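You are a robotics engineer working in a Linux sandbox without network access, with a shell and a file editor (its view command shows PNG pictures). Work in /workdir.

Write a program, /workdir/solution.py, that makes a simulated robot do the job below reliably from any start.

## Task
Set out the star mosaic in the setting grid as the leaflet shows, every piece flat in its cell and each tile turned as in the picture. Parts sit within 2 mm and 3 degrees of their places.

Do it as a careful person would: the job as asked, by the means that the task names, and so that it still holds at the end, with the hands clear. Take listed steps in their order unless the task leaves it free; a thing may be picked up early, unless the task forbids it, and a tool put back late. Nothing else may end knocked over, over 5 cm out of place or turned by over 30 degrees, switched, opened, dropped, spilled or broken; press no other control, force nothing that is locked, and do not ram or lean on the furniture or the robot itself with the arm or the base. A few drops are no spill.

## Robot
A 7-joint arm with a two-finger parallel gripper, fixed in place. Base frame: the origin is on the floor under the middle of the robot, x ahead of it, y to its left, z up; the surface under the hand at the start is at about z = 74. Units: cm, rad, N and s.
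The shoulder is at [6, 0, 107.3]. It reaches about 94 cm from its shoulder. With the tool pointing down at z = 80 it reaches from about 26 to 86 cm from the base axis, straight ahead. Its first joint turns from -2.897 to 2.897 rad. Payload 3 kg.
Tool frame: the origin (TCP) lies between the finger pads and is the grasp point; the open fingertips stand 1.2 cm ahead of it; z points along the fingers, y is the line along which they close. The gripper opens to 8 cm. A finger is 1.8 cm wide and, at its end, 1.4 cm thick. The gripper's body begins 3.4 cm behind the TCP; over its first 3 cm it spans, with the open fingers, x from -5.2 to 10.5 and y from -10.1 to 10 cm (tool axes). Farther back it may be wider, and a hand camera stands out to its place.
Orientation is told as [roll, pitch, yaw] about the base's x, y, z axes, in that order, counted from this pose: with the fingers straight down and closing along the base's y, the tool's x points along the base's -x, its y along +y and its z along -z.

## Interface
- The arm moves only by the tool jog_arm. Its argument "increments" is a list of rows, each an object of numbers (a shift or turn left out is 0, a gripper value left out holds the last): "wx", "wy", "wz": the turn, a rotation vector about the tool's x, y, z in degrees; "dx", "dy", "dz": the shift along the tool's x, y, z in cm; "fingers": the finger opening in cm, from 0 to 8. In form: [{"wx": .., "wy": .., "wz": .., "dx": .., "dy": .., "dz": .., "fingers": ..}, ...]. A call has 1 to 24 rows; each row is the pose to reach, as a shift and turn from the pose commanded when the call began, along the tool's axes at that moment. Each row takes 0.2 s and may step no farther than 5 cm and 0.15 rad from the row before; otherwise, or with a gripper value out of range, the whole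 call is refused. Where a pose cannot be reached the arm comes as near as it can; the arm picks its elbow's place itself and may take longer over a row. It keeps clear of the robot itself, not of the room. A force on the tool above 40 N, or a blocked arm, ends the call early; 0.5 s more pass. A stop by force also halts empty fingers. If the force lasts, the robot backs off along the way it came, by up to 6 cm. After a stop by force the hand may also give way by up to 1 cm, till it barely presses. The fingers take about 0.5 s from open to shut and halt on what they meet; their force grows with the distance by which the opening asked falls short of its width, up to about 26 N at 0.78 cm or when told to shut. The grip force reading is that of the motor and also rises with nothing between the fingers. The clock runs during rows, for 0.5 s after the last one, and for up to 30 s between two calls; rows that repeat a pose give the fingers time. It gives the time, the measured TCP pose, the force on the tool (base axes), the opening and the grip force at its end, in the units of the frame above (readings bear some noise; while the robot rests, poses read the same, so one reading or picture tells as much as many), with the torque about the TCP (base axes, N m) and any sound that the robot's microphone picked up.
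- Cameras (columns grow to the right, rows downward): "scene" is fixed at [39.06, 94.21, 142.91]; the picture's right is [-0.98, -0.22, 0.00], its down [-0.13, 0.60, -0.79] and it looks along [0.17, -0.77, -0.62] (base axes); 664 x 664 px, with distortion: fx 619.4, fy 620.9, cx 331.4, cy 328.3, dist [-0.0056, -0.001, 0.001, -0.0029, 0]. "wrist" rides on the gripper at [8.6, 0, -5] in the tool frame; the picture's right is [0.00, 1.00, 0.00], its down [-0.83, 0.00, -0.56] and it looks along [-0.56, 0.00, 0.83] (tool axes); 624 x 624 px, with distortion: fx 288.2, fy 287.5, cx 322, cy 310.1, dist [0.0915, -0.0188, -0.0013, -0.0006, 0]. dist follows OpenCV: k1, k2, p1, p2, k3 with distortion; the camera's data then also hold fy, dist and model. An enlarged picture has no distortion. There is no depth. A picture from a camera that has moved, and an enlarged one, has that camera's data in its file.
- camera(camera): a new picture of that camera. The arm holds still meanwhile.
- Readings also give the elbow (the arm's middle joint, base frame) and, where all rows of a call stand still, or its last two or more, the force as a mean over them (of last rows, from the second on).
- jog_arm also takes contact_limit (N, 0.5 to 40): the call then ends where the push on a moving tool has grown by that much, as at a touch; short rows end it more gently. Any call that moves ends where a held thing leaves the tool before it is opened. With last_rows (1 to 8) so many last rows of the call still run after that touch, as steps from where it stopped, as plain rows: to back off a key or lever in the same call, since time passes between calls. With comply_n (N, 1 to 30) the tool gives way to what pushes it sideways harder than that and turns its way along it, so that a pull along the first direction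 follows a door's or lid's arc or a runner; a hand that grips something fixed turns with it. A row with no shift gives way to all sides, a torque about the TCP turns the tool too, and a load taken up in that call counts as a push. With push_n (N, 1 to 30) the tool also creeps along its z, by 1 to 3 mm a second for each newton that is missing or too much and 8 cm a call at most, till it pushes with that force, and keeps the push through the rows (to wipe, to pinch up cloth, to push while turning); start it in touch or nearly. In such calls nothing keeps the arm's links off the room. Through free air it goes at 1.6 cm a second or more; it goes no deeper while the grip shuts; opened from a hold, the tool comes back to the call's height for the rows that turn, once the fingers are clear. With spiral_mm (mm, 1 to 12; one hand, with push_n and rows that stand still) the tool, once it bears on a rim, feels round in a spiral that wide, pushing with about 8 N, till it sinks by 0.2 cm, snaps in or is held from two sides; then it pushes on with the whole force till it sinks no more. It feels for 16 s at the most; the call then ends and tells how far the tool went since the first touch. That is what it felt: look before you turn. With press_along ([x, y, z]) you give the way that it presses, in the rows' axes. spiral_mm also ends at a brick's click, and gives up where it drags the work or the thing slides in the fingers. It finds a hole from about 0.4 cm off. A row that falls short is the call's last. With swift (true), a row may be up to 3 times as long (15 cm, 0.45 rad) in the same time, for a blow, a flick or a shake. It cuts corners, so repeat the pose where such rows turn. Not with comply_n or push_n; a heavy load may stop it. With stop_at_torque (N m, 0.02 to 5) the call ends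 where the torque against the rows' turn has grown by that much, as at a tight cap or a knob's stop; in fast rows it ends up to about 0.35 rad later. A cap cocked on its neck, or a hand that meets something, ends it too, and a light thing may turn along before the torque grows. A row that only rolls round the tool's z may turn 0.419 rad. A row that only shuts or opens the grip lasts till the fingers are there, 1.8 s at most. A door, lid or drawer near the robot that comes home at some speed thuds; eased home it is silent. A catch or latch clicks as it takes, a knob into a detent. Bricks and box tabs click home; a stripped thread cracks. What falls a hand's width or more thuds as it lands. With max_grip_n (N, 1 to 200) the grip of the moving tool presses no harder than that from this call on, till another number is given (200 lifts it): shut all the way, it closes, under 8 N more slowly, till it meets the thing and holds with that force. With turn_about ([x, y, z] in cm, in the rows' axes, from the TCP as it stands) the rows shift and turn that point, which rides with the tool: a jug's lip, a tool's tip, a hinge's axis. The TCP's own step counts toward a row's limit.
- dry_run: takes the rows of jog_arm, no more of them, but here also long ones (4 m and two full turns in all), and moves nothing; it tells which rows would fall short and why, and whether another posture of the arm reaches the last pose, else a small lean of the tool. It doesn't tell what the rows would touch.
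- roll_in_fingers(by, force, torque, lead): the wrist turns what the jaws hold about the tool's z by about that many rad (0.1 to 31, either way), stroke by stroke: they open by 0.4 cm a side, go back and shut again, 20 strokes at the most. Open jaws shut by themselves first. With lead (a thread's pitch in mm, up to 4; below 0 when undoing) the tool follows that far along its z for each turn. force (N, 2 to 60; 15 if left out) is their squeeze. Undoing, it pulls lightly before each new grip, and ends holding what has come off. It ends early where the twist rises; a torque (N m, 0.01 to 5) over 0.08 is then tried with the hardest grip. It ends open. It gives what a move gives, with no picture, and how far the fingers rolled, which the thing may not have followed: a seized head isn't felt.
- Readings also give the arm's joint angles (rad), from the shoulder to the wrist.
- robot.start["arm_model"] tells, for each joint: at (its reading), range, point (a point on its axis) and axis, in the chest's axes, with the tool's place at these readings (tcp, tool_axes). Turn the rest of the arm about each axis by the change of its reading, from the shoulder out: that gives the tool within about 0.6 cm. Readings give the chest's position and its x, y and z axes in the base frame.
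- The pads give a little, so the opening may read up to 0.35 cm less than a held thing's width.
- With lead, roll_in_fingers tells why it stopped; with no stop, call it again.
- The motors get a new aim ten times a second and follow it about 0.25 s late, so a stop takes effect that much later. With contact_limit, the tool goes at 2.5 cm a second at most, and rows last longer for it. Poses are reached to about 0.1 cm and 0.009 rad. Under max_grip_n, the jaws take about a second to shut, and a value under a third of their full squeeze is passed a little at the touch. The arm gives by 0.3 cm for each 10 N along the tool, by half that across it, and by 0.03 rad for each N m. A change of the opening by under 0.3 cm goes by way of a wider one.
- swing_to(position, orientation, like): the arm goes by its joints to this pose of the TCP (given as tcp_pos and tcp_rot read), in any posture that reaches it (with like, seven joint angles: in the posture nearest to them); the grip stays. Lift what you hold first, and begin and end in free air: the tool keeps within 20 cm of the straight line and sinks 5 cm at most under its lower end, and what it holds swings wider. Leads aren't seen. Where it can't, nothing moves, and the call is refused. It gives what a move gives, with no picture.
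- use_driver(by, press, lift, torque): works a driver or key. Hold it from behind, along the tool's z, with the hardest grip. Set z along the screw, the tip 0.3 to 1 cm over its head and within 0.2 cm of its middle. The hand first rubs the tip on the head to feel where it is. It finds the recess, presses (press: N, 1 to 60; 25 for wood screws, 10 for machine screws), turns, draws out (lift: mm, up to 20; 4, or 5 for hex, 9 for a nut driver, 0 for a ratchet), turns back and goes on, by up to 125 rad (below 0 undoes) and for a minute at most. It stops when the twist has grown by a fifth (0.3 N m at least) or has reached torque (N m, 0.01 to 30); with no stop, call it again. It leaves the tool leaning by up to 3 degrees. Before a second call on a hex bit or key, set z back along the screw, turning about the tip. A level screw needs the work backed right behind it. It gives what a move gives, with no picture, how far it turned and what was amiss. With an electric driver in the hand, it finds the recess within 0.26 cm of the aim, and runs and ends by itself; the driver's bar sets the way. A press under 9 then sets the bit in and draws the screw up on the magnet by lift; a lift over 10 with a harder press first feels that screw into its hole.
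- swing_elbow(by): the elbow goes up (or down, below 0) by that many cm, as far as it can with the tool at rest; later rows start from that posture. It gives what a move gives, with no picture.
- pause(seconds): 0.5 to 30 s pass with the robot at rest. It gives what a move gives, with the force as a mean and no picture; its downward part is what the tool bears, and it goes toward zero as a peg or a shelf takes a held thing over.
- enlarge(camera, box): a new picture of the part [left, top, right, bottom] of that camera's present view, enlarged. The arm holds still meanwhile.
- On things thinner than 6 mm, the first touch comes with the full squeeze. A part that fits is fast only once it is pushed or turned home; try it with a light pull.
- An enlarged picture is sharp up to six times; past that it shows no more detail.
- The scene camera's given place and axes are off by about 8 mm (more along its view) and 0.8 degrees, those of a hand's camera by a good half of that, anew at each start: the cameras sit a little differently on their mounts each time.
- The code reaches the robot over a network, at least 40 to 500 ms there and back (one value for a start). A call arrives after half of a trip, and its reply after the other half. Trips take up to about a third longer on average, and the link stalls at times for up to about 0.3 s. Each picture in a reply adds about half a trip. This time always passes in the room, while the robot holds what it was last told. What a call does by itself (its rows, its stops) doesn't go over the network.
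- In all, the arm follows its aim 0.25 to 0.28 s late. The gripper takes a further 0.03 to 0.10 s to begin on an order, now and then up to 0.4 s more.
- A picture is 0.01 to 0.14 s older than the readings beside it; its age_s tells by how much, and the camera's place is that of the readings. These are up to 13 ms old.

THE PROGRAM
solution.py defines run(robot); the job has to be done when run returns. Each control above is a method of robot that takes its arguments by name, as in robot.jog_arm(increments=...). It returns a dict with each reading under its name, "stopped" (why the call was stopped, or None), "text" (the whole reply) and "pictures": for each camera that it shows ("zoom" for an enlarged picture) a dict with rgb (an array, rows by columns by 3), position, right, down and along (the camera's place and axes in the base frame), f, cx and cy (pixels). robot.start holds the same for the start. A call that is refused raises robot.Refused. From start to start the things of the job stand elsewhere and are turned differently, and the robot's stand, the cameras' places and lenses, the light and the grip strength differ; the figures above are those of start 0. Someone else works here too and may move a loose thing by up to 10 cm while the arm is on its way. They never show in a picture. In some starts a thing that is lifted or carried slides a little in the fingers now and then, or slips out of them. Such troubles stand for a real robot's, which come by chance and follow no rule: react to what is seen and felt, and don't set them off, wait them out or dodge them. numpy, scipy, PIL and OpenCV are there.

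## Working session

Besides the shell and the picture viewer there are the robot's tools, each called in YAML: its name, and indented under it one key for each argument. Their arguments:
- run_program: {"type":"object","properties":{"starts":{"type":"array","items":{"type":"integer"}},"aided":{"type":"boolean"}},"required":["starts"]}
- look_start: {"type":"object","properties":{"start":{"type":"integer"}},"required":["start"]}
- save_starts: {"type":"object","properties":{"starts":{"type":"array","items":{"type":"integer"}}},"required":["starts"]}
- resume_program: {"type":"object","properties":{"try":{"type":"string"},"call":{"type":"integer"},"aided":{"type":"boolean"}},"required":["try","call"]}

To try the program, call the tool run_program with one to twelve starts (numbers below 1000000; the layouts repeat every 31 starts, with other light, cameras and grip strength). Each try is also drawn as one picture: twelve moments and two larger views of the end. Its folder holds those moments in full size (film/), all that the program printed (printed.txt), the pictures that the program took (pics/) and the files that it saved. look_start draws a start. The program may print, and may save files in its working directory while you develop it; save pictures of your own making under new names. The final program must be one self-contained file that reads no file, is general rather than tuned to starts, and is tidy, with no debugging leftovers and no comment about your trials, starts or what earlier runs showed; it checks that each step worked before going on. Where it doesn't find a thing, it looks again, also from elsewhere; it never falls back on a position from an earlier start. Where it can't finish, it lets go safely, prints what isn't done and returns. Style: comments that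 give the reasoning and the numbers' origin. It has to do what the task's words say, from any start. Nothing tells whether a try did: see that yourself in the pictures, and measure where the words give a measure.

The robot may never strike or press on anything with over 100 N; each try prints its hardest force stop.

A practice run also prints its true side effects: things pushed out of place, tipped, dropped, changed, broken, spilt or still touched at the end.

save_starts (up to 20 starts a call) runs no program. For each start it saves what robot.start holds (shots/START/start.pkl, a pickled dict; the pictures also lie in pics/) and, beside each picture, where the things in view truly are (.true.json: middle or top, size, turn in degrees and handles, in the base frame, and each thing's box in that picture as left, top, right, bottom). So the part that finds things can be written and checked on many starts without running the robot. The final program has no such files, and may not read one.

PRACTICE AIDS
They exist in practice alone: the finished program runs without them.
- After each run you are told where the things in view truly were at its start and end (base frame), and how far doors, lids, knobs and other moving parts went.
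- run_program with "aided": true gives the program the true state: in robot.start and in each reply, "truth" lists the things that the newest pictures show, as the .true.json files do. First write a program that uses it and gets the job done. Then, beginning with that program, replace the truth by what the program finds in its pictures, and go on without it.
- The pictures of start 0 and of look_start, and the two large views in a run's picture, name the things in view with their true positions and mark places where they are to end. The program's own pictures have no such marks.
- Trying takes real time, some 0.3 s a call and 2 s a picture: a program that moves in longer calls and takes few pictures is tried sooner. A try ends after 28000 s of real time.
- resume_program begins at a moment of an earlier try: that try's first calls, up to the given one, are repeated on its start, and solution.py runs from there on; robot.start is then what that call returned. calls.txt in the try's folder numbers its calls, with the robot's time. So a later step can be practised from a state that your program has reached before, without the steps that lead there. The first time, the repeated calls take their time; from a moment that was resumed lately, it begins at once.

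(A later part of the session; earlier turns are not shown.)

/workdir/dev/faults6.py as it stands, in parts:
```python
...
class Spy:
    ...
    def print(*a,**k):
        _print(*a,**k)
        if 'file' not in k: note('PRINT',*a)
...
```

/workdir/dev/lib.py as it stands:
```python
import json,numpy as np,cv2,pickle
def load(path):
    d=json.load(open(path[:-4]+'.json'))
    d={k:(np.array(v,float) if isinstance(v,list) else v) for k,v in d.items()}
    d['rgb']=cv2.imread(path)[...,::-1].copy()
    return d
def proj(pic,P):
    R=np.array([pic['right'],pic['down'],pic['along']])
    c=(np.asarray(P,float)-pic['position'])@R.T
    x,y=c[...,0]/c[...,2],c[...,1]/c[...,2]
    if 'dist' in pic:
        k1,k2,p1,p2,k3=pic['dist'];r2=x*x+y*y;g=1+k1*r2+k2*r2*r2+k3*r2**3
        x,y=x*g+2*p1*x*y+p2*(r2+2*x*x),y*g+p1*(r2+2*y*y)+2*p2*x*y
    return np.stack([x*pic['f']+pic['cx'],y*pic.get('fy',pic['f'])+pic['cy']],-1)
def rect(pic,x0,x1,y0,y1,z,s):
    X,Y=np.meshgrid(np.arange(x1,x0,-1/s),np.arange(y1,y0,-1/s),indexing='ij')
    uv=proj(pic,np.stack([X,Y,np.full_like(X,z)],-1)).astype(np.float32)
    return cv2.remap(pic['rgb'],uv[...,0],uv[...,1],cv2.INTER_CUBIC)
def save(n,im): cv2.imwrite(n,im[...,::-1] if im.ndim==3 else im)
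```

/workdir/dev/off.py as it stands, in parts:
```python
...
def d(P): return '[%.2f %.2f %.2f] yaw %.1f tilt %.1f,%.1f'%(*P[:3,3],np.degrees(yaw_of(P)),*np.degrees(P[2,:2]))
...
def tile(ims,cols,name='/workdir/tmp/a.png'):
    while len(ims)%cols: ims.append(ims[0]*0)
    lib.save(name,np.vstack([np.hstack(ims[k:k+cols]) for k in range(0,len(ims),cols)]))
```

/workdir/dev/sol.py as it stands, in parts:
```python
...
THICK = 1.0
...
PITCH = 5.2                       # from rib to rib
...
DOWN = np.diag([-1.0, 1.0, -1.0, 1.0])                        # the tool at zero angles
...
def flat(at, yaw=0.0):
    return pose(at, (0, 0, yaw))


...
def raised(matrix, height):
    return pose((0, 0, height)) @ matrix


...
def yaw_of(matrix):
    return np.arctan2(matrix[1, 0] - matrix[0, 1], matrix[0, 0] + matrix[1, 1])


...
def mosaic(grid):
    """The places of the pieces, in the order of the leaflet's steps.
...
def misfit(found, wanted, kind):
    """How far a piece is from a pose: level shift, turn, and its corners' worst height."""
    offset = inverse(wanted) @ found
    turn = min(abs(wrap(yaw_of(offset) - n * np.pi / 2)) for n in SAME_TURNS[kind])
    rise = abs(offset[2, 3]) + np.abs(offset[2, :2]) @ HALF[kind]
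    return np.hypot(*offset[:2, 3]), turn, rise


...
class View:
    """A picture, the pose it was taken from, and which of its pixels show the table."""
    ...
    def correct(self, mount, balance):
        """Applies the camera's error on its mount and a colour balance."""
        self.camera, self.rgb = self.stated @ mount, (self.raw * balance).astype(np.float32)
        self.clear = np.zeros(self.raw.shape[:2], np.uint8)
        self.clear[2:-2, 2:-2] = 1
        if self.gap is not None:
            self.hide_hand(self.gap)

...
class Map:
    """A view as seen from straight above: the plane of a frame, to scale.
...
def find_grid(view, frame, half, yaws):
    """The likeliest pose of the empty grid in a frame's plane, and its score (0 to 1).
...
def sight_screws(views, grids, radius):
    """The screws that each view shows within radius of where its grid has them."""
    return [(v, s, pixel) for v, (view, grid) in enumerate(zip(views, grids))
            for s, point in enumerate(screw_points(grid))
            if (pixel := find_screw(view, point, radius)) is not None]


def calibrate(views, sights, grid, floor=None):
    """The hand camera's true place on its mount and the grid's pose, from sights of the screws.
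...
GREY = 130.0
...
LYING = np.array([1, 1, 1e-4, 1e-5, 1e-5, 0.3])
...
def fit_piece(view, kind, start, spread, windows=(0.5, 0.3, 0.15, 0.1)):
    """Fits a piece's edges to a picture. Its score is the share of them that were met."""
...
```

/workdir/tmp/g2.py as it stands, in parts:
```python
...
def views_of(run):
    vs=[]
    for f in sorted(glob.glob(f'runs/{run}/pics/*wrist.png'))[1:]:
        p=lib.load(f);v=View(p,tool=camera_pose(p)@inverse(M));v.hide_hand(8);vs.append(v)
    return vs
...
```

run_program:
  starts: [20,21,22,23,24,25,26,27,28,29,30]

```text
start 20: the program ran to its end; ended at 1113 s after 527 calls; force stops 0; side effects: none; picture: runs/032_start20/film.png
truly, at the start (base frame, cm): sun mosaic tile middle [49.7, 39.3, 74.5], turned 19.0 degrees; point mosaic tile middle [45.4, -11.5, 74.5], turned 119.0 degrees; point mosaic tile middle [63.8, 30.7, 74.5], turned 85.0 degrees; diamond mosaic tile middle [82.7, 38.0, 74.5], turned -93.0 degrees; border strip middle [71.6, 52.5, 74.5], turned -2.0 degrees; sun mosaic tile middle [65.6, -9.9, 74.5], turned -17.0 degrees; point mosaic tile middle [65.7, 38.8, 74.5], turned 87.0 degrees; point mosaic tile middle [49.1, -1.9, 74.5], turned 166.0 degrees; diamond mosaic tile middle [49.6, 30.9, 74.5], turned -20.0 degrees; border strip middle [73.4, 46.0, 74.5], turned -10.0 degrees; sun mosaic tile middle [81.1, 29.6, 74.5], turned 94.0 degrees; point mosaic tile middle [81.6, -11.4, 74.5], turned -178.0 degrees; point mosaic tile middle [56.2, -12.1, 74.5], turned 81.0 degrees; diamond mosaic tile middle [73.0, -7.8, 74.5], turned -91.0 degrees; border strip middle [58.4, -26.4, 74.5], turned 8.0 degrees; sun mosaic tile middle [89.2, -14.5, 74.5], turned 57.0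 degrees
truly, at the end (base frame, cm): sun mosaic tile middle [70.8, 12.6, 75.3], turned 0.0 degrees; point mosaic tile middle [65.6, 2.2, 75.3], turned -90.0 degrees; point mosaic tile middle [65.6, 17.8, 75.3], turned 0.0 degrees; diamond mosaic tile middle [76.0, 2.2, 75.3], turned -91.0 degrees; border strip middle [68.2, -1.5, 75.3], turned 0.0 degrees; sun mosaic tile middle [65.6, 12.6, 75.3], turned 90.0 degrees; point mosaic tile middle [70.8, 17.8, 75.3], turned 90.0 degrees; point mosaic tile middle [70.8, 2.2, 75.3], turned -179.0 degrees; diamond mosaic tile middle [60.4, 2.2, 75.3], turned -91.0 degrees; border strip middle [56.7, 10.0, 75.3], turned -90.0 degrees; sun mosaic tile middle [65.6, 7.4, 75.3], turned 180.0 degrees; point mosaic tile middle [60.4, 12.6, 75.3], turned 180.0 degrees; point mosaic tile middle [60.4, 7.4, 75.3], turned 90.0 degrees; diamond mosaic tile middle [76.0, 17.8, 75.3], turned 0.0 degrees; border strip middle [79.7, 10.0, 75.3], turned 90.0 degrees; sun mosaic tile middle [70.8, 7.4, 75.3], turned -90.0 degrees
step 2, sun 3: stopped in row 14: the held thing left the tool; the commanded pose is now the measured one
step 2, sun 3: the piece is not seen at its cell
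step 3, point 3: stopped in row 5: the held thing left the tool; the commanded pose is now the measured one
The mosaic is set out.

start 21: the program ran to its end; ended at 909 s after 491 calls; force stops 0; side effects: none; picture: runs/032_start21/film.png
truly, at the start (base frame, cm): sun mosaic tile middle [46.6, 35.2, 74.5], turned 40.0 degrees; point mosaic tile middle [45.6, -8.4, 74.5], turned 77.0 degrees; point mosaic tile middle [63.2, 28.3, 74.5], turned 79.0 degrees; diamond mosaic tile middle [81.7, 36.8, 74.5], turned -105.0 degrees; border strip middle [65.8, 52.6, 74.5], turned 15.0 degrees; sun mosaic tile middle [64.7, -11.0, 74.5], turned -2.0 degrees; point mosaic tile middle [61.5, 37.3, 74.5], turned 78.0 degrees; point mosaic tile middle [46.2, -0.8, 74.5], turned 169.0 degrees; diamond mosaic tile middle [48.3, 22.2, 74.5], turned 3.0 degrees; border strip middle [76.4, 45.4, 74.5], turned -4.0 degrees; sun mosaic tile middle [81.4, 29.7, 74.5], turned 94.0 degrees; point mosaic tile middle [81.5, -10.0, 74.5], turned 176.0 degrees; point mosaic tile middle [53.5, -9.2, 74.5], turned 114.0 degrees; diamond mosaic tile middle [74.6, -8.2, 74.5], turned -81.0 degrees; border strip middle [72.8, -26.3, 74.5], turned 2.0 degrees; sun mosaic tile middle [88.6, -19.1, 74.5], turned 71.0 degrees
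truly, at the end (base frame, cm): sun mosaic tile middle [70.8, 12.6, 75.3], turned -1.0 degrees; point mosaic tile middle [70.8, 17.8, 75.3], turned 90.0 degrees; point mosaic tile middle [65.6, 17.8, 75.3], turned 0.0 degrees; diamond mosaic tile middle [76.0, 2.3, 75.3], turned -90.0 degrees; border strip middle [68.2, 21.5, 75.3], turned 0.0 degrees; sun mosaic tile middle [65.6, 12.7, 75.3], turned 90.0 degrees; point mosaic tile middle [60.4, 12.7, 75.3], turned -180.0 degrees; point mosaic tile middle [60.4, 7.4, 75.3], turned 90.0 degrees; diamond mosaic tile middle [60.4, 17.9, 75.3], turned 0.0 degrees; border strip middle [68.2, -1.5, 75.3], turned 0.0 degrees; sun mosaic tile middle [70.8, 7.4, 75.3], turned -90.0 degrees; point mosaic tile middle [65.6, 2.3, 75.3], turned -90.0 degrees; point mosaic tile middle [70.8, 2.3, 75.3], turned 180.0 degrees; diamond mosaic tile middle [76.0, 17.8, 75.3], turned -90.0 degrees; border strip middle [79.7, 10.0, 75.3], turned 90.0 degrees; sun mosaic tile middle [65.6, 7.4, 75.3], turned -180.0 degrees
The mosaic is set out.

start 22: the program ran to its end; ended at 1045 s after 517 calls; force stops 0; side effects: none; picture: runs/032_start22/film.png
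truly, at the start (base frame, cm): sun mosaic tile middle [45.7, 33.8, 74.5], turned 3.0 degrees; point mosaic tile middle [48.7, -9.1, 74.5], turned 107.0 degrees; point mosaic tile middle [64.8, 30.9, 74.5], turned 94.0 degrees; diamond mosaic tile middle [80.7, 40.9, 74.5], turned -92.0 degrees; border strip middle [70.8, 54.5, 74.5], turned 13.0 degrees; sun mosaic tile middle [62.7, -7.8, 74.5], turned -3.0 degrees; point mosaic tile middle [63.0, 38.2, 74.5], turned 116.0 degrees; point mosaic tile middle [56.2, -9.7, 74.5], turned 178.0 degrees; diamond mosaic tile middle [47.8, 23.8, 74.5], turned 4.0 degrees; border strip middle [61.4, 45.2, 74.5], turned -4.0 degrees; sun mosaic tile middle [84.6, 30.6, 74.5], turned 73.0 degrees; point mosaic tile middle [82.0, -8.4, 74.5], turned -178.0 degrees; point mosaic tile middle [58.0, -17.6, 74.5], turned 111.0 degrees; diamond mosaic tile middle [70.3, -11.7, 74.5], turned -85.0 degrees; border strip middle [68.5, -25.7, 74.5], turned -7.0 degrees; sun mosaic tile middle [81.6, -18.3, 74.5], turned 74.0 degrees
truly, at the end (base frame, cm): sun mosaic tile middle [70.8, 12.7, 75.3], turned 0.0 degrees; point mosaic tile middle [76.0, 7.4, 75.3], turned 0.0 degrees; point mosaic tile middle [60.4, 7.4, 75.3], turned 90.0 degrees; diamond mosaic tile middle [76.0, 2.2, 75.3], turned -90.0 degrees; border strip middle [68.2, -1.5, 75.3], turned 0.0 degrees; sun mosaic tile middle [65.6, 7.4, 75.3], turned -180.0 degrees; point mosaic tile middle [70.8, 17.8, 75.3], turned 90.0 degrees; point mosaic tile middle [60.4, 12.6, 75.3], turned 180.0 degrees; diamond mosaic tile middle [60.4, 2.2, 75.3], turned 0.0 degrees; border strip middle [68.2, 21.6, 75.3], turned 0.0 degrees; sun mosaic tile middle [70.8, 7.4,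 75.3], turned -90.0 degrees; point mosaic tile middle [70.8, 2.2, 75.3], turned -179.0 degrees; point mosaic tile middle [65.6, 2.2, 75.3], turned -90.0 degrees; diamond mosaic tile middle [76.0, 17.8, 75.3], turned -90.0 degrees; border strip middle [79.7, 10.0, 75.3], turned 90.0 degrees; sun mosaic tile middle [65.6, 12.7, 75.3], turned 90.0 degrees
step 2, sun 1: stopped in row 5: the held thing left the tool; the commanded pose is now the measured one
step 5, diamond 3: stopped in row 5: the held thing left the tool; the commanded pose is now the measured one
step 5, diamond 4: stopped in row 5: the held thing left the tool; the commanded pose is now the measured one
The mosaic is set out.

start 23: the program ran to its end; ended at 992 s after 495 calls; force stops 0; side effects: none; picture: runs/032_start23/film.png
truly, at the start (base frame, cm): sun mosaic tile middle [43.9, 27.5, 74.5], turned -13.0 degrees; point mosaic tile middle [48.4, -9.0, 74.5], turned 108.0 degrees; point mosaic tile middle [66.2, 29.6, 74.5], turned 87.0 degrees; diamond mosaic tile middle [82.7, 40.1, 74.5], turned -102.0 degrees; border strip middle [61.6, 54.8, 74.5], turned 20.0 degrees; sun mosaic tile middle [63.0, -9.9, 74.5], turned 7.0 degrees; point mosaic tile middle [62.0, 37.8, 74.5], turned 64.0 degrees; point mosaic tile middle [56.0, -8.2, 74.5], turned -176.0 degrees; diamond mosaic tile middle [53.3, 32.7, 74.5], turned -8.0 degrees; border strip middle [72.2, 47.4, 74.5], turned 0.0 degrees; sun mosaic tile middle [82.2, 28.5, 74.5], turned 95.0 degrees; point mosaic tile middle [82.0, -9.4, 74.5], turned -167.0 degrees; point mosaic tile middle [63.8, -20.5, 74.5], turned 97.0 degrees; diamond mosaic tile middle [70.3, -9.4, 74.5], turned -103.0 degrees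; border strip middle [56.0, -27.1, 74.5], turned 3.0 degrees; sun mosaic tile middle [81.5, -20.3, 74.5], turned 111.0 degrees
truly, at the end (base frame, cm): sun mosaic tile middle [70.8, 12.6, 75.3], turned 0.0 degrees; point mosaic tile middle [70.8, 17.9, 75.3], turned 90.0 degrees; point mosaic tile middle [65.6, 17.8, 75.3], turned 0.0 degrees; diamond mosaic tile middle [76.0, 2.3, 75.3], turned -90.0 degrees; border strip middle [56.7, 10.0, 75.3], turned -90.0 degrees; sun mosaic tile middle [65.6, 7.5, 75.3], turned -180.0 degrees; point mosaic tile middle [60.4, 7.5, 75.3], turned 90.0 degrees; point mosaic tile middle [70.8, 2.3, 75.3], turned -180.0 degrees; diamond mosaic tile middle [60.4, 17.8, 75.3], turned 0.0 degrees; border strip middle [68.2, -1.5, 75.3], turned 0.0 degrees; sun mosaic tile middle [70.8, 7.5, 75.3], turned -90.0 degrees; point mosaic tile middle [60.4, 12.6, 75.3], turned 180.0 degrees; point mosaic tile middle [65.5, 2.2, 75.3], turned -90.0 degrees; diamond mosaic tile middle [76.0, 17.8, 75.3], turned -90.0 degrees; border strip middle [79.7, 10.0, 75.3], turned 90.0 degrees; sun mosaic tile middle [65.6, 12.6, 75.3], turned 90.0 degrees
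The mosaic is set out.

start 24: the program ran to its end; ended at 975 s after 492 calls; force stops 0; side effects: none; picture: runs/032_start24/film.png
truly, at the start (base frame, cm): sun mosaic tile middle [56.4, 39.0, 74.5], turned -9.0 degrees; point mosaic tile middle [46.0, -10.2, 74.5], turned 118.0 degrees; point mosaic tile middle [64.6, 29.9, 74.5], turned 73.0 degrees; diamond mosaic tile middle [81.5, 38.7, 74.5], turned -84.0 degrees; border strip middle [65.5, 56.3, 74.5], turned -10.0 degrees; sun mosaic tile middle [64.2, -8.4, 74.5], turned 9.0 degrees; point mosaic tile middle [65.8, 40.5, 74.5], turned 93.0 degrees; point mosaic tile middle [57.0, -12.9, 74.5], turned -176.0 degrees; diamond mosaic tile middle [47.8, 27.8, 74.5], turned 28.0 degrees; border strip middle [78.3, 48.5, 74.5], turned 13.0 degrees; sun mosaic tile middle [80.4, 29.8, 74.5], turned 94.0 degrees; point mosaic tile middle [80.9, -11.5, 74.5], turned -169.0 degrees; point mosaic tile middle [66.2, -18.1, 74.5], turned 86.0 degrees; diamond mosaic tile middle [73.0, -10.5, 74.5], turned -93.0 degrees; border strip middle [70.7, -25.2, 74.5], turned -9.0 degrees; sun mosaic tile middle [85.4, -19.8, 74.5], turned 102.0 degrees
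truly, at the end (base frame, cm): sun mosaic tile middle [70.8, 12.7, 75.3], turned 0.0 degrees; point mosaic tile middle [60.4, 7.4, 75.3], turned 90.0 degrees; point mosaic tile middle [65.6, 17.9, 75.3], turned 0.0 degrees; diamond mosaic tile middle [76.0, 2.2, 75.3], turned -90.0 degrees; border strip middle [56.7, 10.1, 75.3], turned -90.0 degrees; sun mosaic tile middle [65.6, 12.7, 75.3], turned 90.0 degrees; point mosaic tile middle [70.8, 17.8, 75.3], turned 90.0 degrees; point mosaic tile middle [65.6, 2.3, 75.3], turned -90.0 degrees; diamond mosaic tile middle [60.4, 2.2, 75.3], turned 0.0 degrees; border strip middle [68.2, -1.4, 75.3], turned 0.0 degrees; sun mosaic tile middle [65.6, 7.5, 75.3], turned -180.0 degrees; point mosaic tile middle [76.0, 7.4, 75.3], turned 0.0 degrees; point mosaic tile middle [70.8, 2.3, 75.3], turned -180.0 degrees; diamond mosaic tile middle [76.0, 17.9, 75.3], turned -90.0 degrees; border strip middle [79.7, 10.0, 75.3], turned 90.0 degrees; sun mosaic tile middle [70.8, 7.4, 75.3], turned -90.0 degrees
The mosaic is set out.

start 25: the program ran to its end; ended at 887 s after 475 calls; force stops 0; side effects: none; picture: runs/032_start25/film.png
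truly, at the start (base frame, cm): sun mosaic tile middle [53.4, 39.2, 74.5], turned 9.0 degrees; point mosaic tile middle [44.7, -12.5, 74.5], turned 113.0 degrees; point mosaic tile middle [64.0, 27.9, 74.5], turned 92.0 degrees; diamond mosaic tile middle [82.6, 41.0, 74.5], turned -62.0 degrees; border strip middle [70.8, 53.7, 74.5], turned -8.0 degrees; sun mosaic tile middle [65.6, -7.9, 74.5], turned -9.0 degrees; point mosaic tile middle [60.8, 39.2, 74.5], turned 82.0 degrees; point mosaic tile middle [53.5, -13.7, 74.5], turned 164.0 degrees; diamond mosaic tile middle [44.8, 18.6, 74.5], turned 4.0 degrees; border strip middle [61.4, 47.6, 74.5], turned -7.0 degrees; sun mosaic tile middle [82.9, 29.4, 74.5], turned 82.0 degrees; point mosaic tile middle [84.4, -10.5, 74.5], turned -175.0 degrees; point mosaic tile middle [63.3, -15.6, 74.5], turned 93.0 degrees; diamond mosaic tile middle [73.1, -9.2, 74.5], turned -114.0 degrees; border strip middle [62.3, -25.7, 74.5], turned 9.0 degrees; sun mosaic tile middle [80.7, -19.3, 74.5], turned 70.0 degrees
truly, at the end (base frame, cm): sun mosaic tile middle [65.6, 7.4, 75.3], turned -180.0 degrees; point mosaic tile middle [70.8, 2.2, 75.3], turned 180.0 degrees; point mosaic tile middle [60.4, 7.4, 75.3], turned 90.0 degrees; diamond mosaic tile middle [76.0, 2.2, 75.3], turned -90.0 degrees; border strip middle [68.2, -1.5, 75.3], turned 0.0 degrees; sun mosaic tile middle [70.8, 12.6, 75.3], turned 0.0 degrees; point mosaic tile middle [70.8, 17.8, 75.3], turned 90.0 degrees; point mosaic tile middle [76.0, 12.6, 75.3], turned -90.0 degrees; diamond mosaic tile middle [60.4, 17.8, 75.3], turned 0.0 degrees; border strip middle [79.7, 10.0, 75.3], turned -90.0 degrees; sun mosaic tile middle [70.8,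 7.4, 75.3], turned -90.0 degrees; point mosaic tile middle [65.6, 2.2, 75.3], turned -90.0 degrees; point mosaic tile middle [60.4, 12.6, 75.3], turned -180.0 degrees; diamond mosaic tile middle [76.0, 17.8, 75.3], turned -90.0 degrees; border strip middle [68.2, 21.5, 75.3], turned 0.0 degrees; sun mosaic tile middle [65.6, 12.6, 75.3], turned 90.0 degrees
The mosaic is set out.

start 26: the program ran to its end; ended at 949 s after 518 calls; force stops 0; side effects: none; picture: runs/032_start26/film.png
truly, at the start (base frame, cm): sun mosaic tile middle [51.0, 38.4, 74.5], turned 25.0 degrees; point mosaic tile middle [47.9, -16.5, 74.5], turned 61.0 degrees; point mosaic tile middle [63.8, 28.7, 74.5], turned 77.0 degrees; diamond mosaic tile middle [81.1, 39.4, 74.5], turned -79.0 degrees; border strip middle [67.3, 53.1, 74.5], turned -3.0 degrees; sun mosaic tile middle [64.4, -8.3, 74.5], turned 8.0 degrees; point mosaic tile middle [59.5, 41.8, 74.5], turned 108.0 degrees; point mosaic tile middle [44.8, -1.3, 74.5], turned -176.0 degrees; diamond mosaic tile middle [48.0, 27.5, 74.5], turned 29.0 degrees; border strip middle [76.0, 46.6, 74.5], turned -1.0 degrees; sun mosaic tile middle [82.5, 31.1, 74.5], turned 88.0 degrees; point mosaic tile middle [80.3, -9.1, 74.5], turned 174.0 degrees; point mosaic tile middle [59.0, -15.9, 74.5], turned 107.0 degrees; diamond mosaic tile middle [71.1, -10.5, 74.5], turned -89.0 degrees; border strip middle [66.7, -25.9, 74.5], turned -7.0 degrees; sun mosaic tile middle [83.1, -19.3, 74.5], turned 96.0 degrees
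truly, at the end (base frame, cm): sun mosaic tile middle [70.8, 12.6, 75.3], turned 0.0 degrees; point mosaic tile middle [60.4, 7.4, 75.3], turned 90.0 degrees; point mosaic tile middle [65.6, 17.8, 75.3], turned 0.0 degrees; diamond mosaic tile middle [76.0, 2.2, 75.3], turned -90.0 degrees; border strip middle [56.7, 10.0, 75.3], turned -90.0 degrees; sun mosaic tile middle [65.6, 12.6, 75.3], turned 90.0 degrees; point mosaic tile middle [70.8, 17.8, 75.3], turned 90.0 degrees; point mosaic tile middle [70.8, 2.2, 75.3], turned 180.0 degrees; diamond mosaic tile middle [60.4, 2.2, 75.3], turned 0.0 degrees; border strip middle [68.2, -1.5, 75.3], turned 0.0 degrees; sun mosaic tile middle [70.8, 7.4, 75.3], turned -90.0 degrees; point mosaic tile middle [76.0, 7.4, 75.3], turned 0.0 degrees; point mosaic tile middle [60.4, 12.6, 75.3], turned 180.0 degrees; diamond mosaic tile middle [76.0, 17.8, 75.3], turned -90.0 degrees; border strip middle [79.7, 10.0, 75.3], turned 90.0 degrees; sun mosaic tile middle [65.6, 7.4, 75.3], turned 180.0 degrees
step 3, point 3: the fingers did not close on the piece's width
The mosaic is set out.

start 27: the program ran to its end; ended at 861 s after 480 calls; force stops 0; side effects: none; picture: runs/032_start27/film.png
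truly, at the start (base frame, cm): sun mosaic tile middle [50.0, 37.1, 74.5], turned 20.0 degrees; point mosaic tile middle [58.2, -17.1, 74.5], turned 88.0 degrees; point mosaic tile middle [65.5, 28.1, 74.5], turned 83.0 degrees; diamond mosaic tile middle [84.8, 38.3, 74.5], turned -79.0 degrees; border strip middle [56.7, 51.5, 74.5], turned 11.0 degrees; sun mosaic tile middle [64.4, -8.8, 74.5], turned 17.0 degrees; point mosaic tile middle [64.0, 37.4, 74.5], turned 104.0 degrees; point mosaic tile middle [48.6, -3.0, 74.5], turned 142.0 degrees; diamond mosaic tile middle [50.0, 26.8, 74.5], turned -7.0 degrees; border strip middle [64.5, 44.3, 74.5], turned 4.0 degrees; sun mosaic tile middle [80.8, 28.2, 74.5], turned 75.0 degrees; point mosaic tile middle [82.9, -9.5, 74.5], turned -177.0 degrees; point mosaic tile middle [65.0, -16.2, 74.5], turned 98.0 degrees; diamond mosaic tile middle [75.7, -8.2, 74.5], turned -96.0 degrees; border strip middle [71.5, -25.6, 74.5], turned -9.0 degrees; sun mosaic tile middle [81.1, -19.0, 74.5], turned 92.0 degrees
truly, at the end (base frame, cm): sun mosaic tile middle [70.8, 12.6, 75.3], turned 0.0 degrees; point mosaic tile middle [65.6, 2.2, 75.3], turned -90.0 degrees; point mosaic tile middle [76.0, 7.4, 75.3], turned 0.0 degrees; diamond mosaic tile middle [76.0, 2.2, 75.3], turned -90.0 degrees; border strip middle [56.7, 10.1, 75.3], turned -90.0 degrees; sun mosaic tile middle [65.6, 12.7, 75.3], turned 90.0 degrees; point mosaic tile middle [60.4, 7.5, 75.3], turned 90.0 degrees; point mosaic tile middle [70.8, 2.2, 75.3], turned -180.0 degrees; diamond mosaic tile middle [60.4, 2.2, 75.3], turned 0.0 degrees; border strip middle [68.2, 21.5, 75.3], turned 0.0 degrees; sun mosaic tile middle [70.8, 7.5,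 75.3], turned -90.0 degrees; point mosaic tile middle [60.4, 12.6, 75.3], turned -180.0 degrees; point mosaic tile middle [70.8, 17.8, 75.3], turned 90.0 degrees; diamond mosaic tile middle [75.9, 17.8, 75.3], turned -90.0 degrees; border strip middle [68.2, -1.5, 75.3], turned 0.0 degrees; sun mosaic tile middle [65.6, 7.5, 75.3], turned -180.0 degrees
The mosaic is set out.

start 28: the program ran to its end; ended at 889 s after 493 calls; force stops 0; side effects: none; picture: runs/032_start28/film.png
truly, at the start (base frame, cm): sun mosaic tile middle [53.1, 36.4, 74.5], turned -3.0 degrees; point mosaic tile middle [44.5, -13.2, 74.5], turned 104.0 degrees; point mosaic tile middle [63.9, 28.8, 74.5], turned 105.0 degrees; diamond mosaic tile middle [82.1, 43.1, 74.5], turned -84.0 degrees; border strip middle [76.2, 53.4, 74.5], turned -18.0 degrees; sun mosaic tile middle [64.3, -9.0, 74.5], turned 10.0 degrees; point mosaic tile middle [60.5, 37.3, 74.5], turned 91.0 degrees; point mosaic tile middle [45.8, -1.5, 74.5], turned 157.0 degrees; diamond mosaic tile middle [46.9, 17.4, 74.5], turned -31.0 degrees; border strip middle [66.6, 44.8, 74.5], turned 7.0 degrees; sun mosaic tile middle [83.5, 33.2, 74.5], turned 76.0 degrees; point mosaic tile middle [81.6, -10.2, 74.5], turned 173.0 degrees; point mosaic tile middle [55.3, -9.9, 74.5], turned 119.0 degrees; diamond mosaic tile middle [72.4, -10.1, 74.5], turned -88.0 degrees; border strip middle [76.4, -26.4, 74.5], turned -1.0 degrees; sun mosaic tile middle [84.8, -17.8, 74.5], turned 74.0 degrees
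truly, at the end (base frame, cm): sun mosaic tile middle [70.8, 12.6, 75.3], turned 0.0 degrees; point mosaic tile middle [65.6, 2.2, 75.3], turned -90.0 degrees; point mosaic tile middle [60.4, 7.4, 75.3], turned 90.0 degrees; diamond mosaic tile middle [76.0, 2.2, 75.3], turned -90.0 degrees; border strip middle [68.2, -1.5, 75.3], turned 0.0 degrees; sun mosaic tile middle [65.6, 12.6, 75.3], turned 90.0 degrees; point mosaic tile middle [70.8, 17.8, 75.3], turned 90.0 degrees; point mosaic tile middle [76.0, 7.4, 75.3], turned 0.0 degrees; diamond mosaic tile middle [60.4, 2.2, 75.3], turned -91.0 degrees; border strip middle [68.2, 21.5, 75.3], turned 0.0 degrees; sun mosaic tile middle [65.6, 7.4, 75.3], turned 180.0 degrees; point mosaic tile middle [60.4, 12.6, 75.3], turned 179.0 degrees; point mosaic tile middle [70.8, 2.2, 75.3], turned 180.0 degrees; diamond mosaic tile middle [76.0, 17.8, 75.3], turned -90.0 degrees; border strip middle [79.7, 10.0, 75.3], turned 90.0 degrees; sun mosaic tile middle [70.8, 7.4, 75.3], turned -90.0 degrees
step 2, sun 1: the fingers did not close on the piece's width
The mosaic is set out.

start 29: the program ran to its end; ended at 925 s after 508 calls; force stops 0; side effects: none; picture: runs/032_start29/film.png
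truly, at the start (base frame, cm): sun mosaic tile middle [54.1, 39.0, 74.5], turned 2.0 degrees; point mosaic tile middle [47.5, -7.5, 74.5], turned 97.0 degrees; point mosaic tile middle [65.3, 31.0, 74.5], turned 88.0 degrees; diamond mosaic tile middle [83.1, 38.3, 74.5], turned -104.0 degrees; border strip middle [68.4, 55.9, 74.5], turned -16.0 degrees; sun mosaic tile middle [65.8, -11.2, 74.5], turned -4.0 degrees; point mosaic tile middle [65.2, 39.5, 74.5], turned 98.0 degrees; point mosaic tile middle [58.5, -7.9, 74.5], turned 174.0 degrees; diamond mosaic tile middle [56.8, 31.9, 74.5], turned -14.0 degrees; border strip middle [72.0, 48.3, 74.5], turned -6.0 degrees; sun mosaic tile middle [80.3, 29.6, 74.5], turned 99.0 degrees; point mosaic tile middle [83.3, -10.1, 74.5], turned -155.0 degrees; point mosaic tile middle [60.5, -18.7, 74.5], turned 85.0 degrees; diamond mosaic tile middle [74.7, -11.3, 74.5], turned -73.0 degrees; border strip middle [63.9, -25.0, 74.5], turned -1.0 degrees; sun mosaic tile middle [84.9, -17.8, 74.5], turned 89.0 degrees
truly, at the end (base frame, cm): sun mosaic tile middle [65.6, 12.7, 75.3], turned 90.0 degrees; point mosaic tile middle [70.8, 2.3, 75.3], turned -180.0 degrees; point mosaic tile middle [65.6, 17.8, 75.3], turned 0.0 degrees; diamond mosaic tile middle [76.0, 2.2, 75.3], turned -90.0 degrees; border strip middle [68.2, -1.4, 75.3], turned 0.0 degrees; sun mosaic tile middle [70.8, 12.7, 75.3], turned 0.0 degrees; point mosaic tile middle [70.8, 17.8, 75.3], turned 90.0 degrees; point mosaic tile middle [60.4, 7.5, 75.3], turned 90.0 degrees; diamond mosaic tile middle [60.4, 17.8, 75.3], turned 0.0 degrees; border strip middle [56.7, 10.0, 75.3], turned -90.0 degrees; sun mosaic tile middle [70.8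, 7.4, 75.3], turned -90.0 degrees; point mosaic tile middle [60.4, 12.6, 75.3], turned -180.0 degrees; point mosaic tile middle [76.0, 7.5, 75.3], turned 0.0 degrees; diamond mosaic tile middle [60.4, 2.2, 75.3], turned -90.0 degrees; border strip middle [79.7, 10.0, 75.3], turned 90.0 degrees; sun mosaic tile middle [65.6, 7.4, 75.3], turned 180.0 degrees
The mosaic is set out.

start 30: the program ran to its end; ended at 1018 s after 558 calls; force stops 0; side effects: none; picture: runs/032_start30/film.png
truly, at the start (base frame, cm): sun mosaic tile middle [48.3, 37.6, 74.5], turned -26.0 degrees; point mosaic tile middle [53.7, -17.7, 74.5], turned 79.0 degrees; point mosaic tile middle [64.2, 31.4, 74.5], turned 85.0 degrees; diamond mosaic tile middle [80.1, 37.6, 74.5], turned -101.0 degrees; border strip middle [54.9, 50.7, 74.5], turned 2.0 degrees; sun mosaic tile middle [64.8, -7.6, 74.5], turned -4.0 degrees; point mosaic tile middle [60.0, 39.5, 74.5], turned 102.0 degrees; point mosaic tile middle [50.4, -7.5, 74.5], turned 175.0 degrees; diamond mosaic tile middle [43.6, 19.8, 74.5], turned -20.0 degrees; border strip middle [77.8, 44.2, 74.5], turned -2.0 degrees; sun mosaic tile middle [80.1, 30.5, 74.5], turned 95.0 degrees; point mosaic tile middle [81.0, -9.6, 74.5], turned 153.0 degrees; point mosaic tile middle [63.6, -17.6, 74.5], turned 92.0 degrees; diamond mosaic tile middle [71.8, -8.8, 74.5], turned -85.0 degrees; border strip middle [57.3, -26.5, 74.5], turned -4.0 degrees; sun mosaic tile middle [88.8, -16.2, 74.5], turned 109.0 degrees
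truly, at the end (base frame, cm): sun mosaic tile middle [70.8, 12.6, 75.3], turned 0.0 degrees; point mosaic tile middle [60.4, 12.6, 75.3], turned -180.0 degrees; point mosaic tile middle [76.0, 12.6, 75.3], turned -90.0 degrees; diamond mosaic tile middle [76.0, 2.3, 75.3], turned -90.0 degrees; border strip middle [68.1, 21.5, 75.3], turned 0.0 degrees; sun mosaic tile middle [65.6, 7.4, 75.3], turned -180.0 degrees; point mosaic tile middle [70.7, 17.8, 75.3], turned 90.0 degrees; point mosaic tile middle [70.8, 2.2, 75.3], turned -180.0 degrees; diamond mosaic tile middle [60.4, 2.2, 75.3], turned -90.0 degrees; border strip middle [68.2, -1.5, 75.3], turned 0.0 degrees; sun mosaic tile middle [65.6, 12.6, 75.3], turned 90.0 degrees; point mosaic tile middle [60.4, 7.4, 75.3], turned 90.0 degrees; point mosaic tile middle [76.0, 7.4, 75.3], turned 0.0 degrees; diamond mosaic tile middle [76.0, 17.8, 75.3], turned -90.0 degrees; border strip middle [79.7, 10.0, 75.3], turned 90.0 degrees; sun mosaic tile middle [70.8, 7.4, 75.3], turned -90.0 degrees
step 2, sun 1: stopped in row 17: the held thing left the tool; the commanded pose is now the measured one
step 2, sun 1: the piece is not seen at its cell
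step 2, sun 2: a finger met something beside the piece
step 2, sun 2: a finger met something beside the piece
step 4, point 1: stopped in row 5: the held thing left the tool; the commanded pose is now the measured one
step 4, point 3: stopped in row 20: the held thing left the tool; the commanded pose is now the measured one
The mosaic is set out.
```

```bash
cd /workdir; cp solution.py dev/solution_run032.py; ls runs/032_start20 runs/032_start20/film; ls runs/032_start20/pics | tail -6; tail -5 runs/032_start20/calls.txt; sed -n 1,80p dev/off.py; ls tmp/*.png | head -50; ls *.png dev/*.png 2>/dev/null
```

```text
runs/032_start20:
calls.txt
film
film.png
pics
printed.txt
solution.py

runs/032_start20/film:
00_0s.png
01_42s.png
02_93s.png
03_136s.png
04_193s.png
05_279s.png
06_351s.png
07_487s.png
08_668s.png
09_827s.png
10_974s.png
11_1113s.png
575_wrist.json
575_wrist.png
577_wrist.json
577_wrist.png
580_wrist.json
580_wrist.png
523 1104.9 s jog_arm
524 1107.6 s jog_arm
525 1107.9 s camera
526 1109.2 s jog_arm
527 1113.3 s jog_arm
import sys,glob,pickle,time,json;sys.path.insert(0,'/workdir/dev')
import lib,sol
from sol import *
np.set_printoptions(precision=3,suppress=True,linewidth=200)
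def d(P): return '[%.2f %.2f %.2f] yaw %.1f tilt %.1f,%.1f'%(*P[:3,3],np.degrees(yaw_of(P)),*np.degrees(P[2,:2]))
def tpieces(tr):
    th=tr['things'] if isinstance(tr,dict) else tr
    out=[]
    for t in th:
        k=t['name'].split()[0].replace('border','strip')
        if k in HALF:
            p=Piece(k,flat(np.add(t['centre'],(0,0,.5)),np.radians(t['yaw'])+np.pi));p.tilt=t.get('tilt',0);out.append(p)
    return out
class Run:
    def __init__(s,name):
        s.dir=glob.glob(f'/workdir/runs/{name}*')[0]
        s.log=pickle.load(open(s.dir+'/log.pkl','rb'))
        s.files=sorted(glob.glob(s.dir+'/pics/*.png'),key=lambda f:(int(f.split('/')[-1].split('_')[0]),f))[2:]
        s.gap={e[1]:e[2] for e in s.log if e[0]=='look'}
        cams=[e for e in s.log if e[0]=='call' and e[1]=='camera']
        s.truth={i+1:tpieces(e[3].get('truth') or []) for i,e in enumerate(cams)}
        su=[e for e in s.log if e[0]=='setup']
        if su: _,s.mount,s.balance,s.grid,s.card,s.half=su[0]
    def recal(s):
        views=[s.view(n) for n in range(2,9)]
        for rad in (0.5,0.35):
            sights=[(v,k,p) for v,view in enumerate(views) for k,pt in enumerate(screw_points(s.grid)) if (p:=find_screw(view,pt,rad)) is not None]
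            s.mount,s.grid,e=calibrate(views,sights,s.grid,s.grid[2,3])
            views=[s.view(n) for n in range(2,9)]
        return e
    def bench(s): return Bench(s.grid,s.card,s.half)
    def view(s,n):
        v=View(lib.load(s.files[n-1]),s.gap.get(n));v.correct(s.mount,s.balance);v.hide(s.bench().card_points());return v
def show(v,pieces=()):
    im=np.clip(v.rgb,0,255).astype(np.uint8).copy();im[v.clear==0]//=2
    for q in pieces:
        pts=edges(q.kind,(inverse(q.pose)@v.camera)[:3,3])[0]
        for p in v.project(place_points(q.pose,pts)): cv2.circle(im,(int(p[0]*8),int(p[1]*8)),6,(0,255,0),-1,16,3)
    return im
def sheet(ims,cols=3,size=624,name='/workdir/tmp/a.png'):
    ims=[cv2.resize(i,(size,size),interpolation=cv2.INTER_AREA) for i in ims]
    while len(ims)%cols: ims.append(ims[0]*0)
    lib.save(name,np.vstack([np.hstack(ims[k:k+cols]) for k in range(0,len(ims),cols)]))
class FakeRobot:
    class Refused(Exception): pass
    def __init__(s): s.start=pickle.load(open('/workdir/shots/0/start.pkl','rb'))
    def dry_run(s,**k): return {'text':'ok'}
def plot(b,arm,extra=(),pts=(),title=''):
    S=6;im=np.full((75*S,110*S,3),235,np.uint8)
    px=lambda P:np.int32(np.c_[(65-np.asarray(P)[:,1])*S,(105-np.asarray(P)[:,0])*S])
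    def quad(P,a,c): return place_points(P,[(a,c,0),(-a,c,0),(-a,-c,0),(a,-c,0)])
    cv2.fillPoly(im,[px(quad(b.grid,13.1,13.1))],(170,170,170))
    cv2.fillPoly(im,[px(quad(b.card@pose((6.5,0,0)),6.5,b.card_half))],(255,255,255))
    col={'sun':(230,160,0),'point':(40,60,200),'diamond':(200,60,40),'strip':(0,0,0)}
    for p in b.loose+list(b.seated.values()): cv2.fillPoly(im,[px(quad(p.pose,*HALF[p.kind]))],col[p.kind])
    for p in extra: cv2.polylines(im,[px(quad(p.pose,*HALF[p.kind]))],True,(0,160,0),2)
    for r in (84.6,):
        a=np.linspace(-1,1,50);cv2.polylines(im,[px(np.c_[r*np.cos(a),r*np.sin(a)])],False,(255,0,255),1)
    for P in pts:
        for q in px(P): cv2.circle(im,tuple(map(int,q)),1,(0,130,130),-1)
    cv2.putText(im,title,(5,20),0,0.6,(0,0,0),1)
    return im
def layout(n):
    tr=distinct([p for f in glob.glob(f'/workdir/shots/{n}/pics/*.true.json') for p in tpieces(json.load(open(f)))])
    b=Bench(flat((68.2,10.05,74.8)),flat((87.2,10.5,74.0)),21.4);b.loose=tr
    for p in tr:p.score=1
    return b
def runbench(name):
    r=Run(name);b=r.bench()
    L=[l.split() for l in open(r.dir+'/trace.txt')];i=[k for k,l in enumerate(L) if 'mount' in l][0]
    for l in L[i+1:]:
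        if l[2] not in HALF: break
        b.loose.append(Piece(l[2],flat([float(x.strip('[]')) for x in l[4:7]],np.radians(float(l[8]))),1))
    return b
def tile(ims,cols,name='/workdir/tmp/a.png'):
    while len(ims)%cols: ims.append(ims[0]*0)
    lib.save(name,np.vstack([np.hstack(ims[k:k+cols]) for k in range(0,len(ims),cols)]))
tmp/a.png
tmp/all.png
tmp/b.png
tmp/m0.png
tmp/m1.png
tmp/mc_1091.png
tmp/mc_1092.png
tmp/mc_1124.png
tmp/mc_2009.png
tmp/mc_2026.png
tmp/mc_2029.png
tmp/mc_2086.png
tmp/mc_3015.png
```

View /workdir/runs/032_start30/film.png

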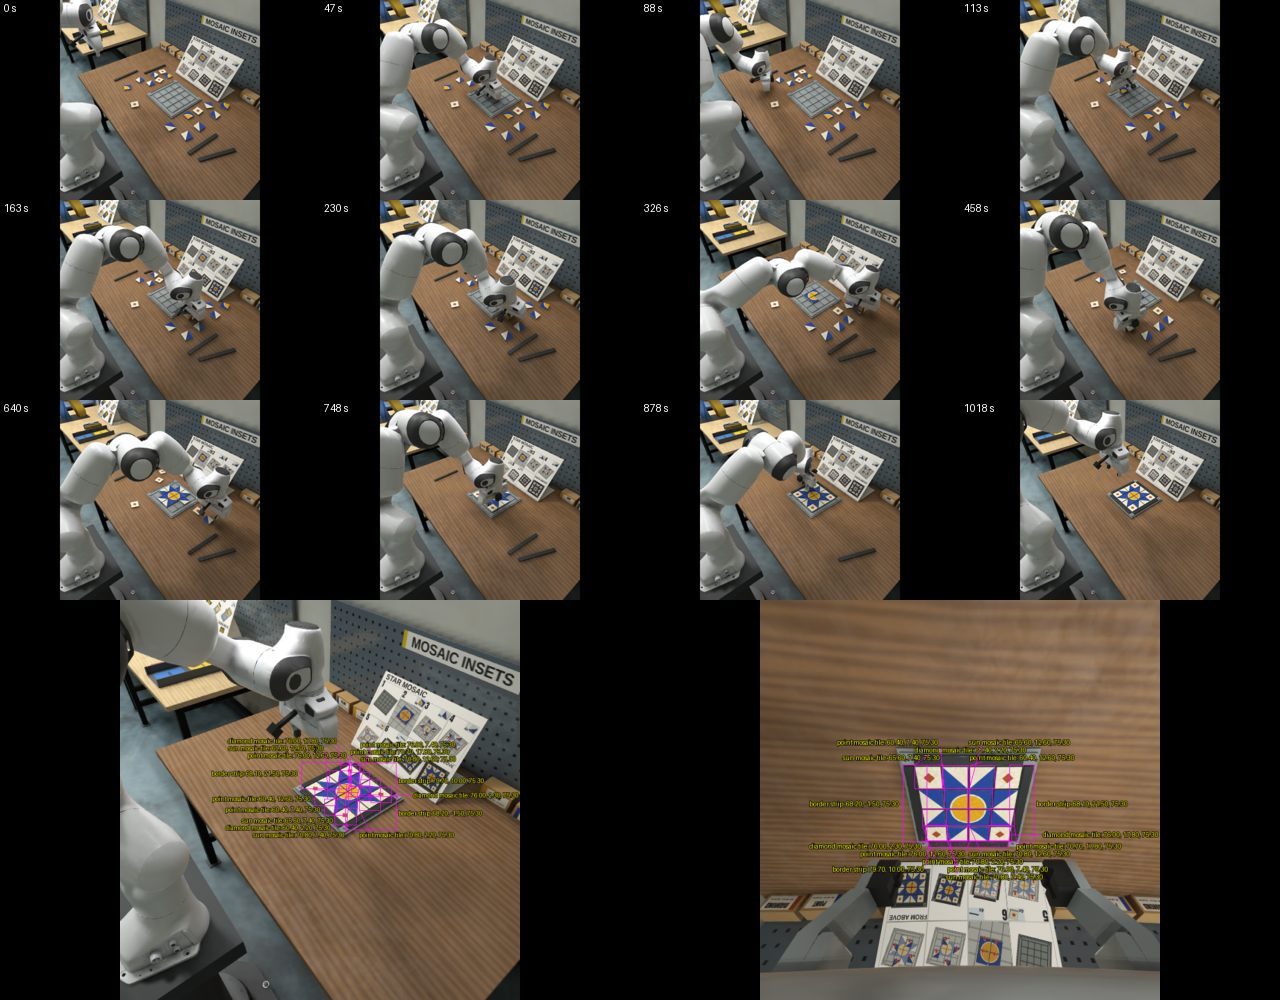

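```bash
cd /workdir && cat > tmp/endcheck.py <<'E'
import sys;sys.path.insert(0,'/workdir/dev')
from off import *
ims=[]
for dname in sorted(glob.glob(f'/workdir/runs/{sys.argv[1]}_*')):
    files=sorted(glob.glob(dname+'/pics/*wrist.png'),key=lambda f:int(f.split('/')[-1].split('_')[0]))
    # calibrate on the empty grid's screws from the first pictures
    views=[View(lib.load(f),8.0) for f in files[2:12]]
    grid=flat((68.2,10.05,74.8))
    grey=np.median(Map(views[0],grid,2*PITCH,2).rgb,(0,1));bal=GREY/grey
    grids=[raised(max((find_grid(v,raised(grid,h),20,np.radians([-1,0,1])) for h in np.arange(-1.2,1.3,.6)),key=lambda f:f[0])[1],-.3) for v in views[:6]]
    mount,g,e=calibrate(views[:6],sight_screws(views[:6],grids,0.7),grid,74.8)
    for v in views:v.correct(mount,bal)
    mount,g,e=calibrate(views,sight_screws(views,[g]*len(views),0.4),g,74.8)
    # the first whole-grid view of the closing check
    cand=[]
    for f in files[-8:]:
        v=View(lib.load(f),8.0);v.correct(mount,bal)
        if abs(v.tool[2,3]-88.8)<0.6 and abs(yaw_of(v.tool@DOWN))<0.2: cand.append(v)
    v=cand[-1]
    res=[]
    for s in mosaic(g):
        fit=fit_piece(v,s.kind,s.pose,LYING,(0.3,0.15,0.1));sh,tu,_=misfit(fit.pose,s.pose,s.kind)
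        res.append((s.kind,sh*10,np.degrees(tu),fit.score))
    t=np.array([r[1:] for r in res[:16]]);s=np.array([r[1:] for r in res[16:]])
    print(dname[-7:],d(g),'tiles max %.1f mm %.1f deg minscore %.2f'%(t[:,0].max(),t[:,1].max(),t[:,2].min()),'| strips',' '.join('%.1f/%.1f/%.2f'%tuple(x) for x in s))
    m=Map(v,raised(g,THICK),14,12)
    im=np.ascontiguousarray(np.clip(m.rgb,0,255).astype(np.uint8)[::-1,::-1]);cv2.putText(im,dname.split('start')[-1],(3,14),0,0.5,(0,255,0),2);ims.append(im)
tile(ims,4)
E
python tmp/endcheck.py 032
```

```text
start20 [68.19 9.93 74.80] yaw -0.0 tilt 0.0,0.0 tiles max 1.4 mm 0.8 deg minscore 0.92 | strips 0.3/0.1/0.81 1.1/0.1/0.74 0.8/0.0/0.79 1.4/0.0/1.00
start21 [68.25 10.03 74.80] yaw 0.1 tilt 0.0,0.0 tiles max 0.7 mm 0.6 deg minscore 0.33 | strips 0.6/0.1/0.80 1.3/0.1/0.95 0.7/0.3/0.79 1.4/0.2/1.00
start22 [68.15 10.01 74.80] yaw 0.0 tilt 0.0,0.0 tiles max 0.7 mm 0.8 deg minscore 0.90 | strips 0.3/0.1/0.81 1.0/0.2/0.87 0.5/0.0/0.72 0.6/0.3/0.80
start23 [68.22 9.99 74.80] yaw 0.0 tilt 0.0,0.0 tiles max 1.6 mm 1.6 deg minscore 0.38 | strips 0.4/0.1/0.80 0.7/0.2/0.80 1.0/0.0/0.83 0.7/0.4/0.86
start24 [68.26 10.04 74.80] yaw 0.0 tilt 0.0,0.0 tiles max 1.2 mm 2.2 deg minscore 0.41 | strips 0.5/0.0/0.79 1.1/0.1/0.90 0.2/0.1/0.84 0.3/0.2/0.77
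start25 [68.16 9.96 74.80] yaw 0.0 tilt 0.0,0.0 tiles max 1.0 mm 0.6 deg minscore 0.97 | strips 0.9/0.1/0.81 1.0/0.2/0.89 0.5/0.4/0.91 1.3/0.0/0.98
start26 [68.26 9.96 74.80] yaw -0.0 tilt 0.0,0.0 tiles max 1.1 mm 0.6 deg minscore 0.96 | strips 0.8/0.0/0.77 1.7/0.1/0.94 0.4/0.4/0.94 1.2/0.1/0.97
start27 [68.22 9.98 74.80] yaw 0.0 tilt 0.0,0.0 tiles max 1.0 mm 0.4 deg minscore 0.94 | strips 0.8/0.1/0.80 1.4/0.0/1.00 1.0/0.1/0.86 1.3/0.1/1.00
start28 [68.14 9.95 74.80] yaw -0.0 tilt 0.0,0.0 tiles max 1.2 mm 0.7 deg minscore 0.89 | strips 0.5/0.0/0.81 1.3/0.2/0.93 0.5/0.1/0.79 1.1/0.0/1.00
start29 [68.21 10.11 74.80] yaw 0.0 tilt 0.0,0.0 tiles max 0.9 mm 0.6 deg minscore 0.99 | strips 0.7/0.1/0.83 1.3/0.1/0.97 0.5/0.8/0.91 1.2/0.1/0.89
start30 [68.24 10.04 74.80] yaw 0.1 tilt 0.0,0.0 tiles max 1.0 mm 0.6 deg minscore 0.94 | strips 0.4/0.1/0.82 0.5/0.2/0.76 0.6/0.3/0.83 1.4/0.0/0.97
```

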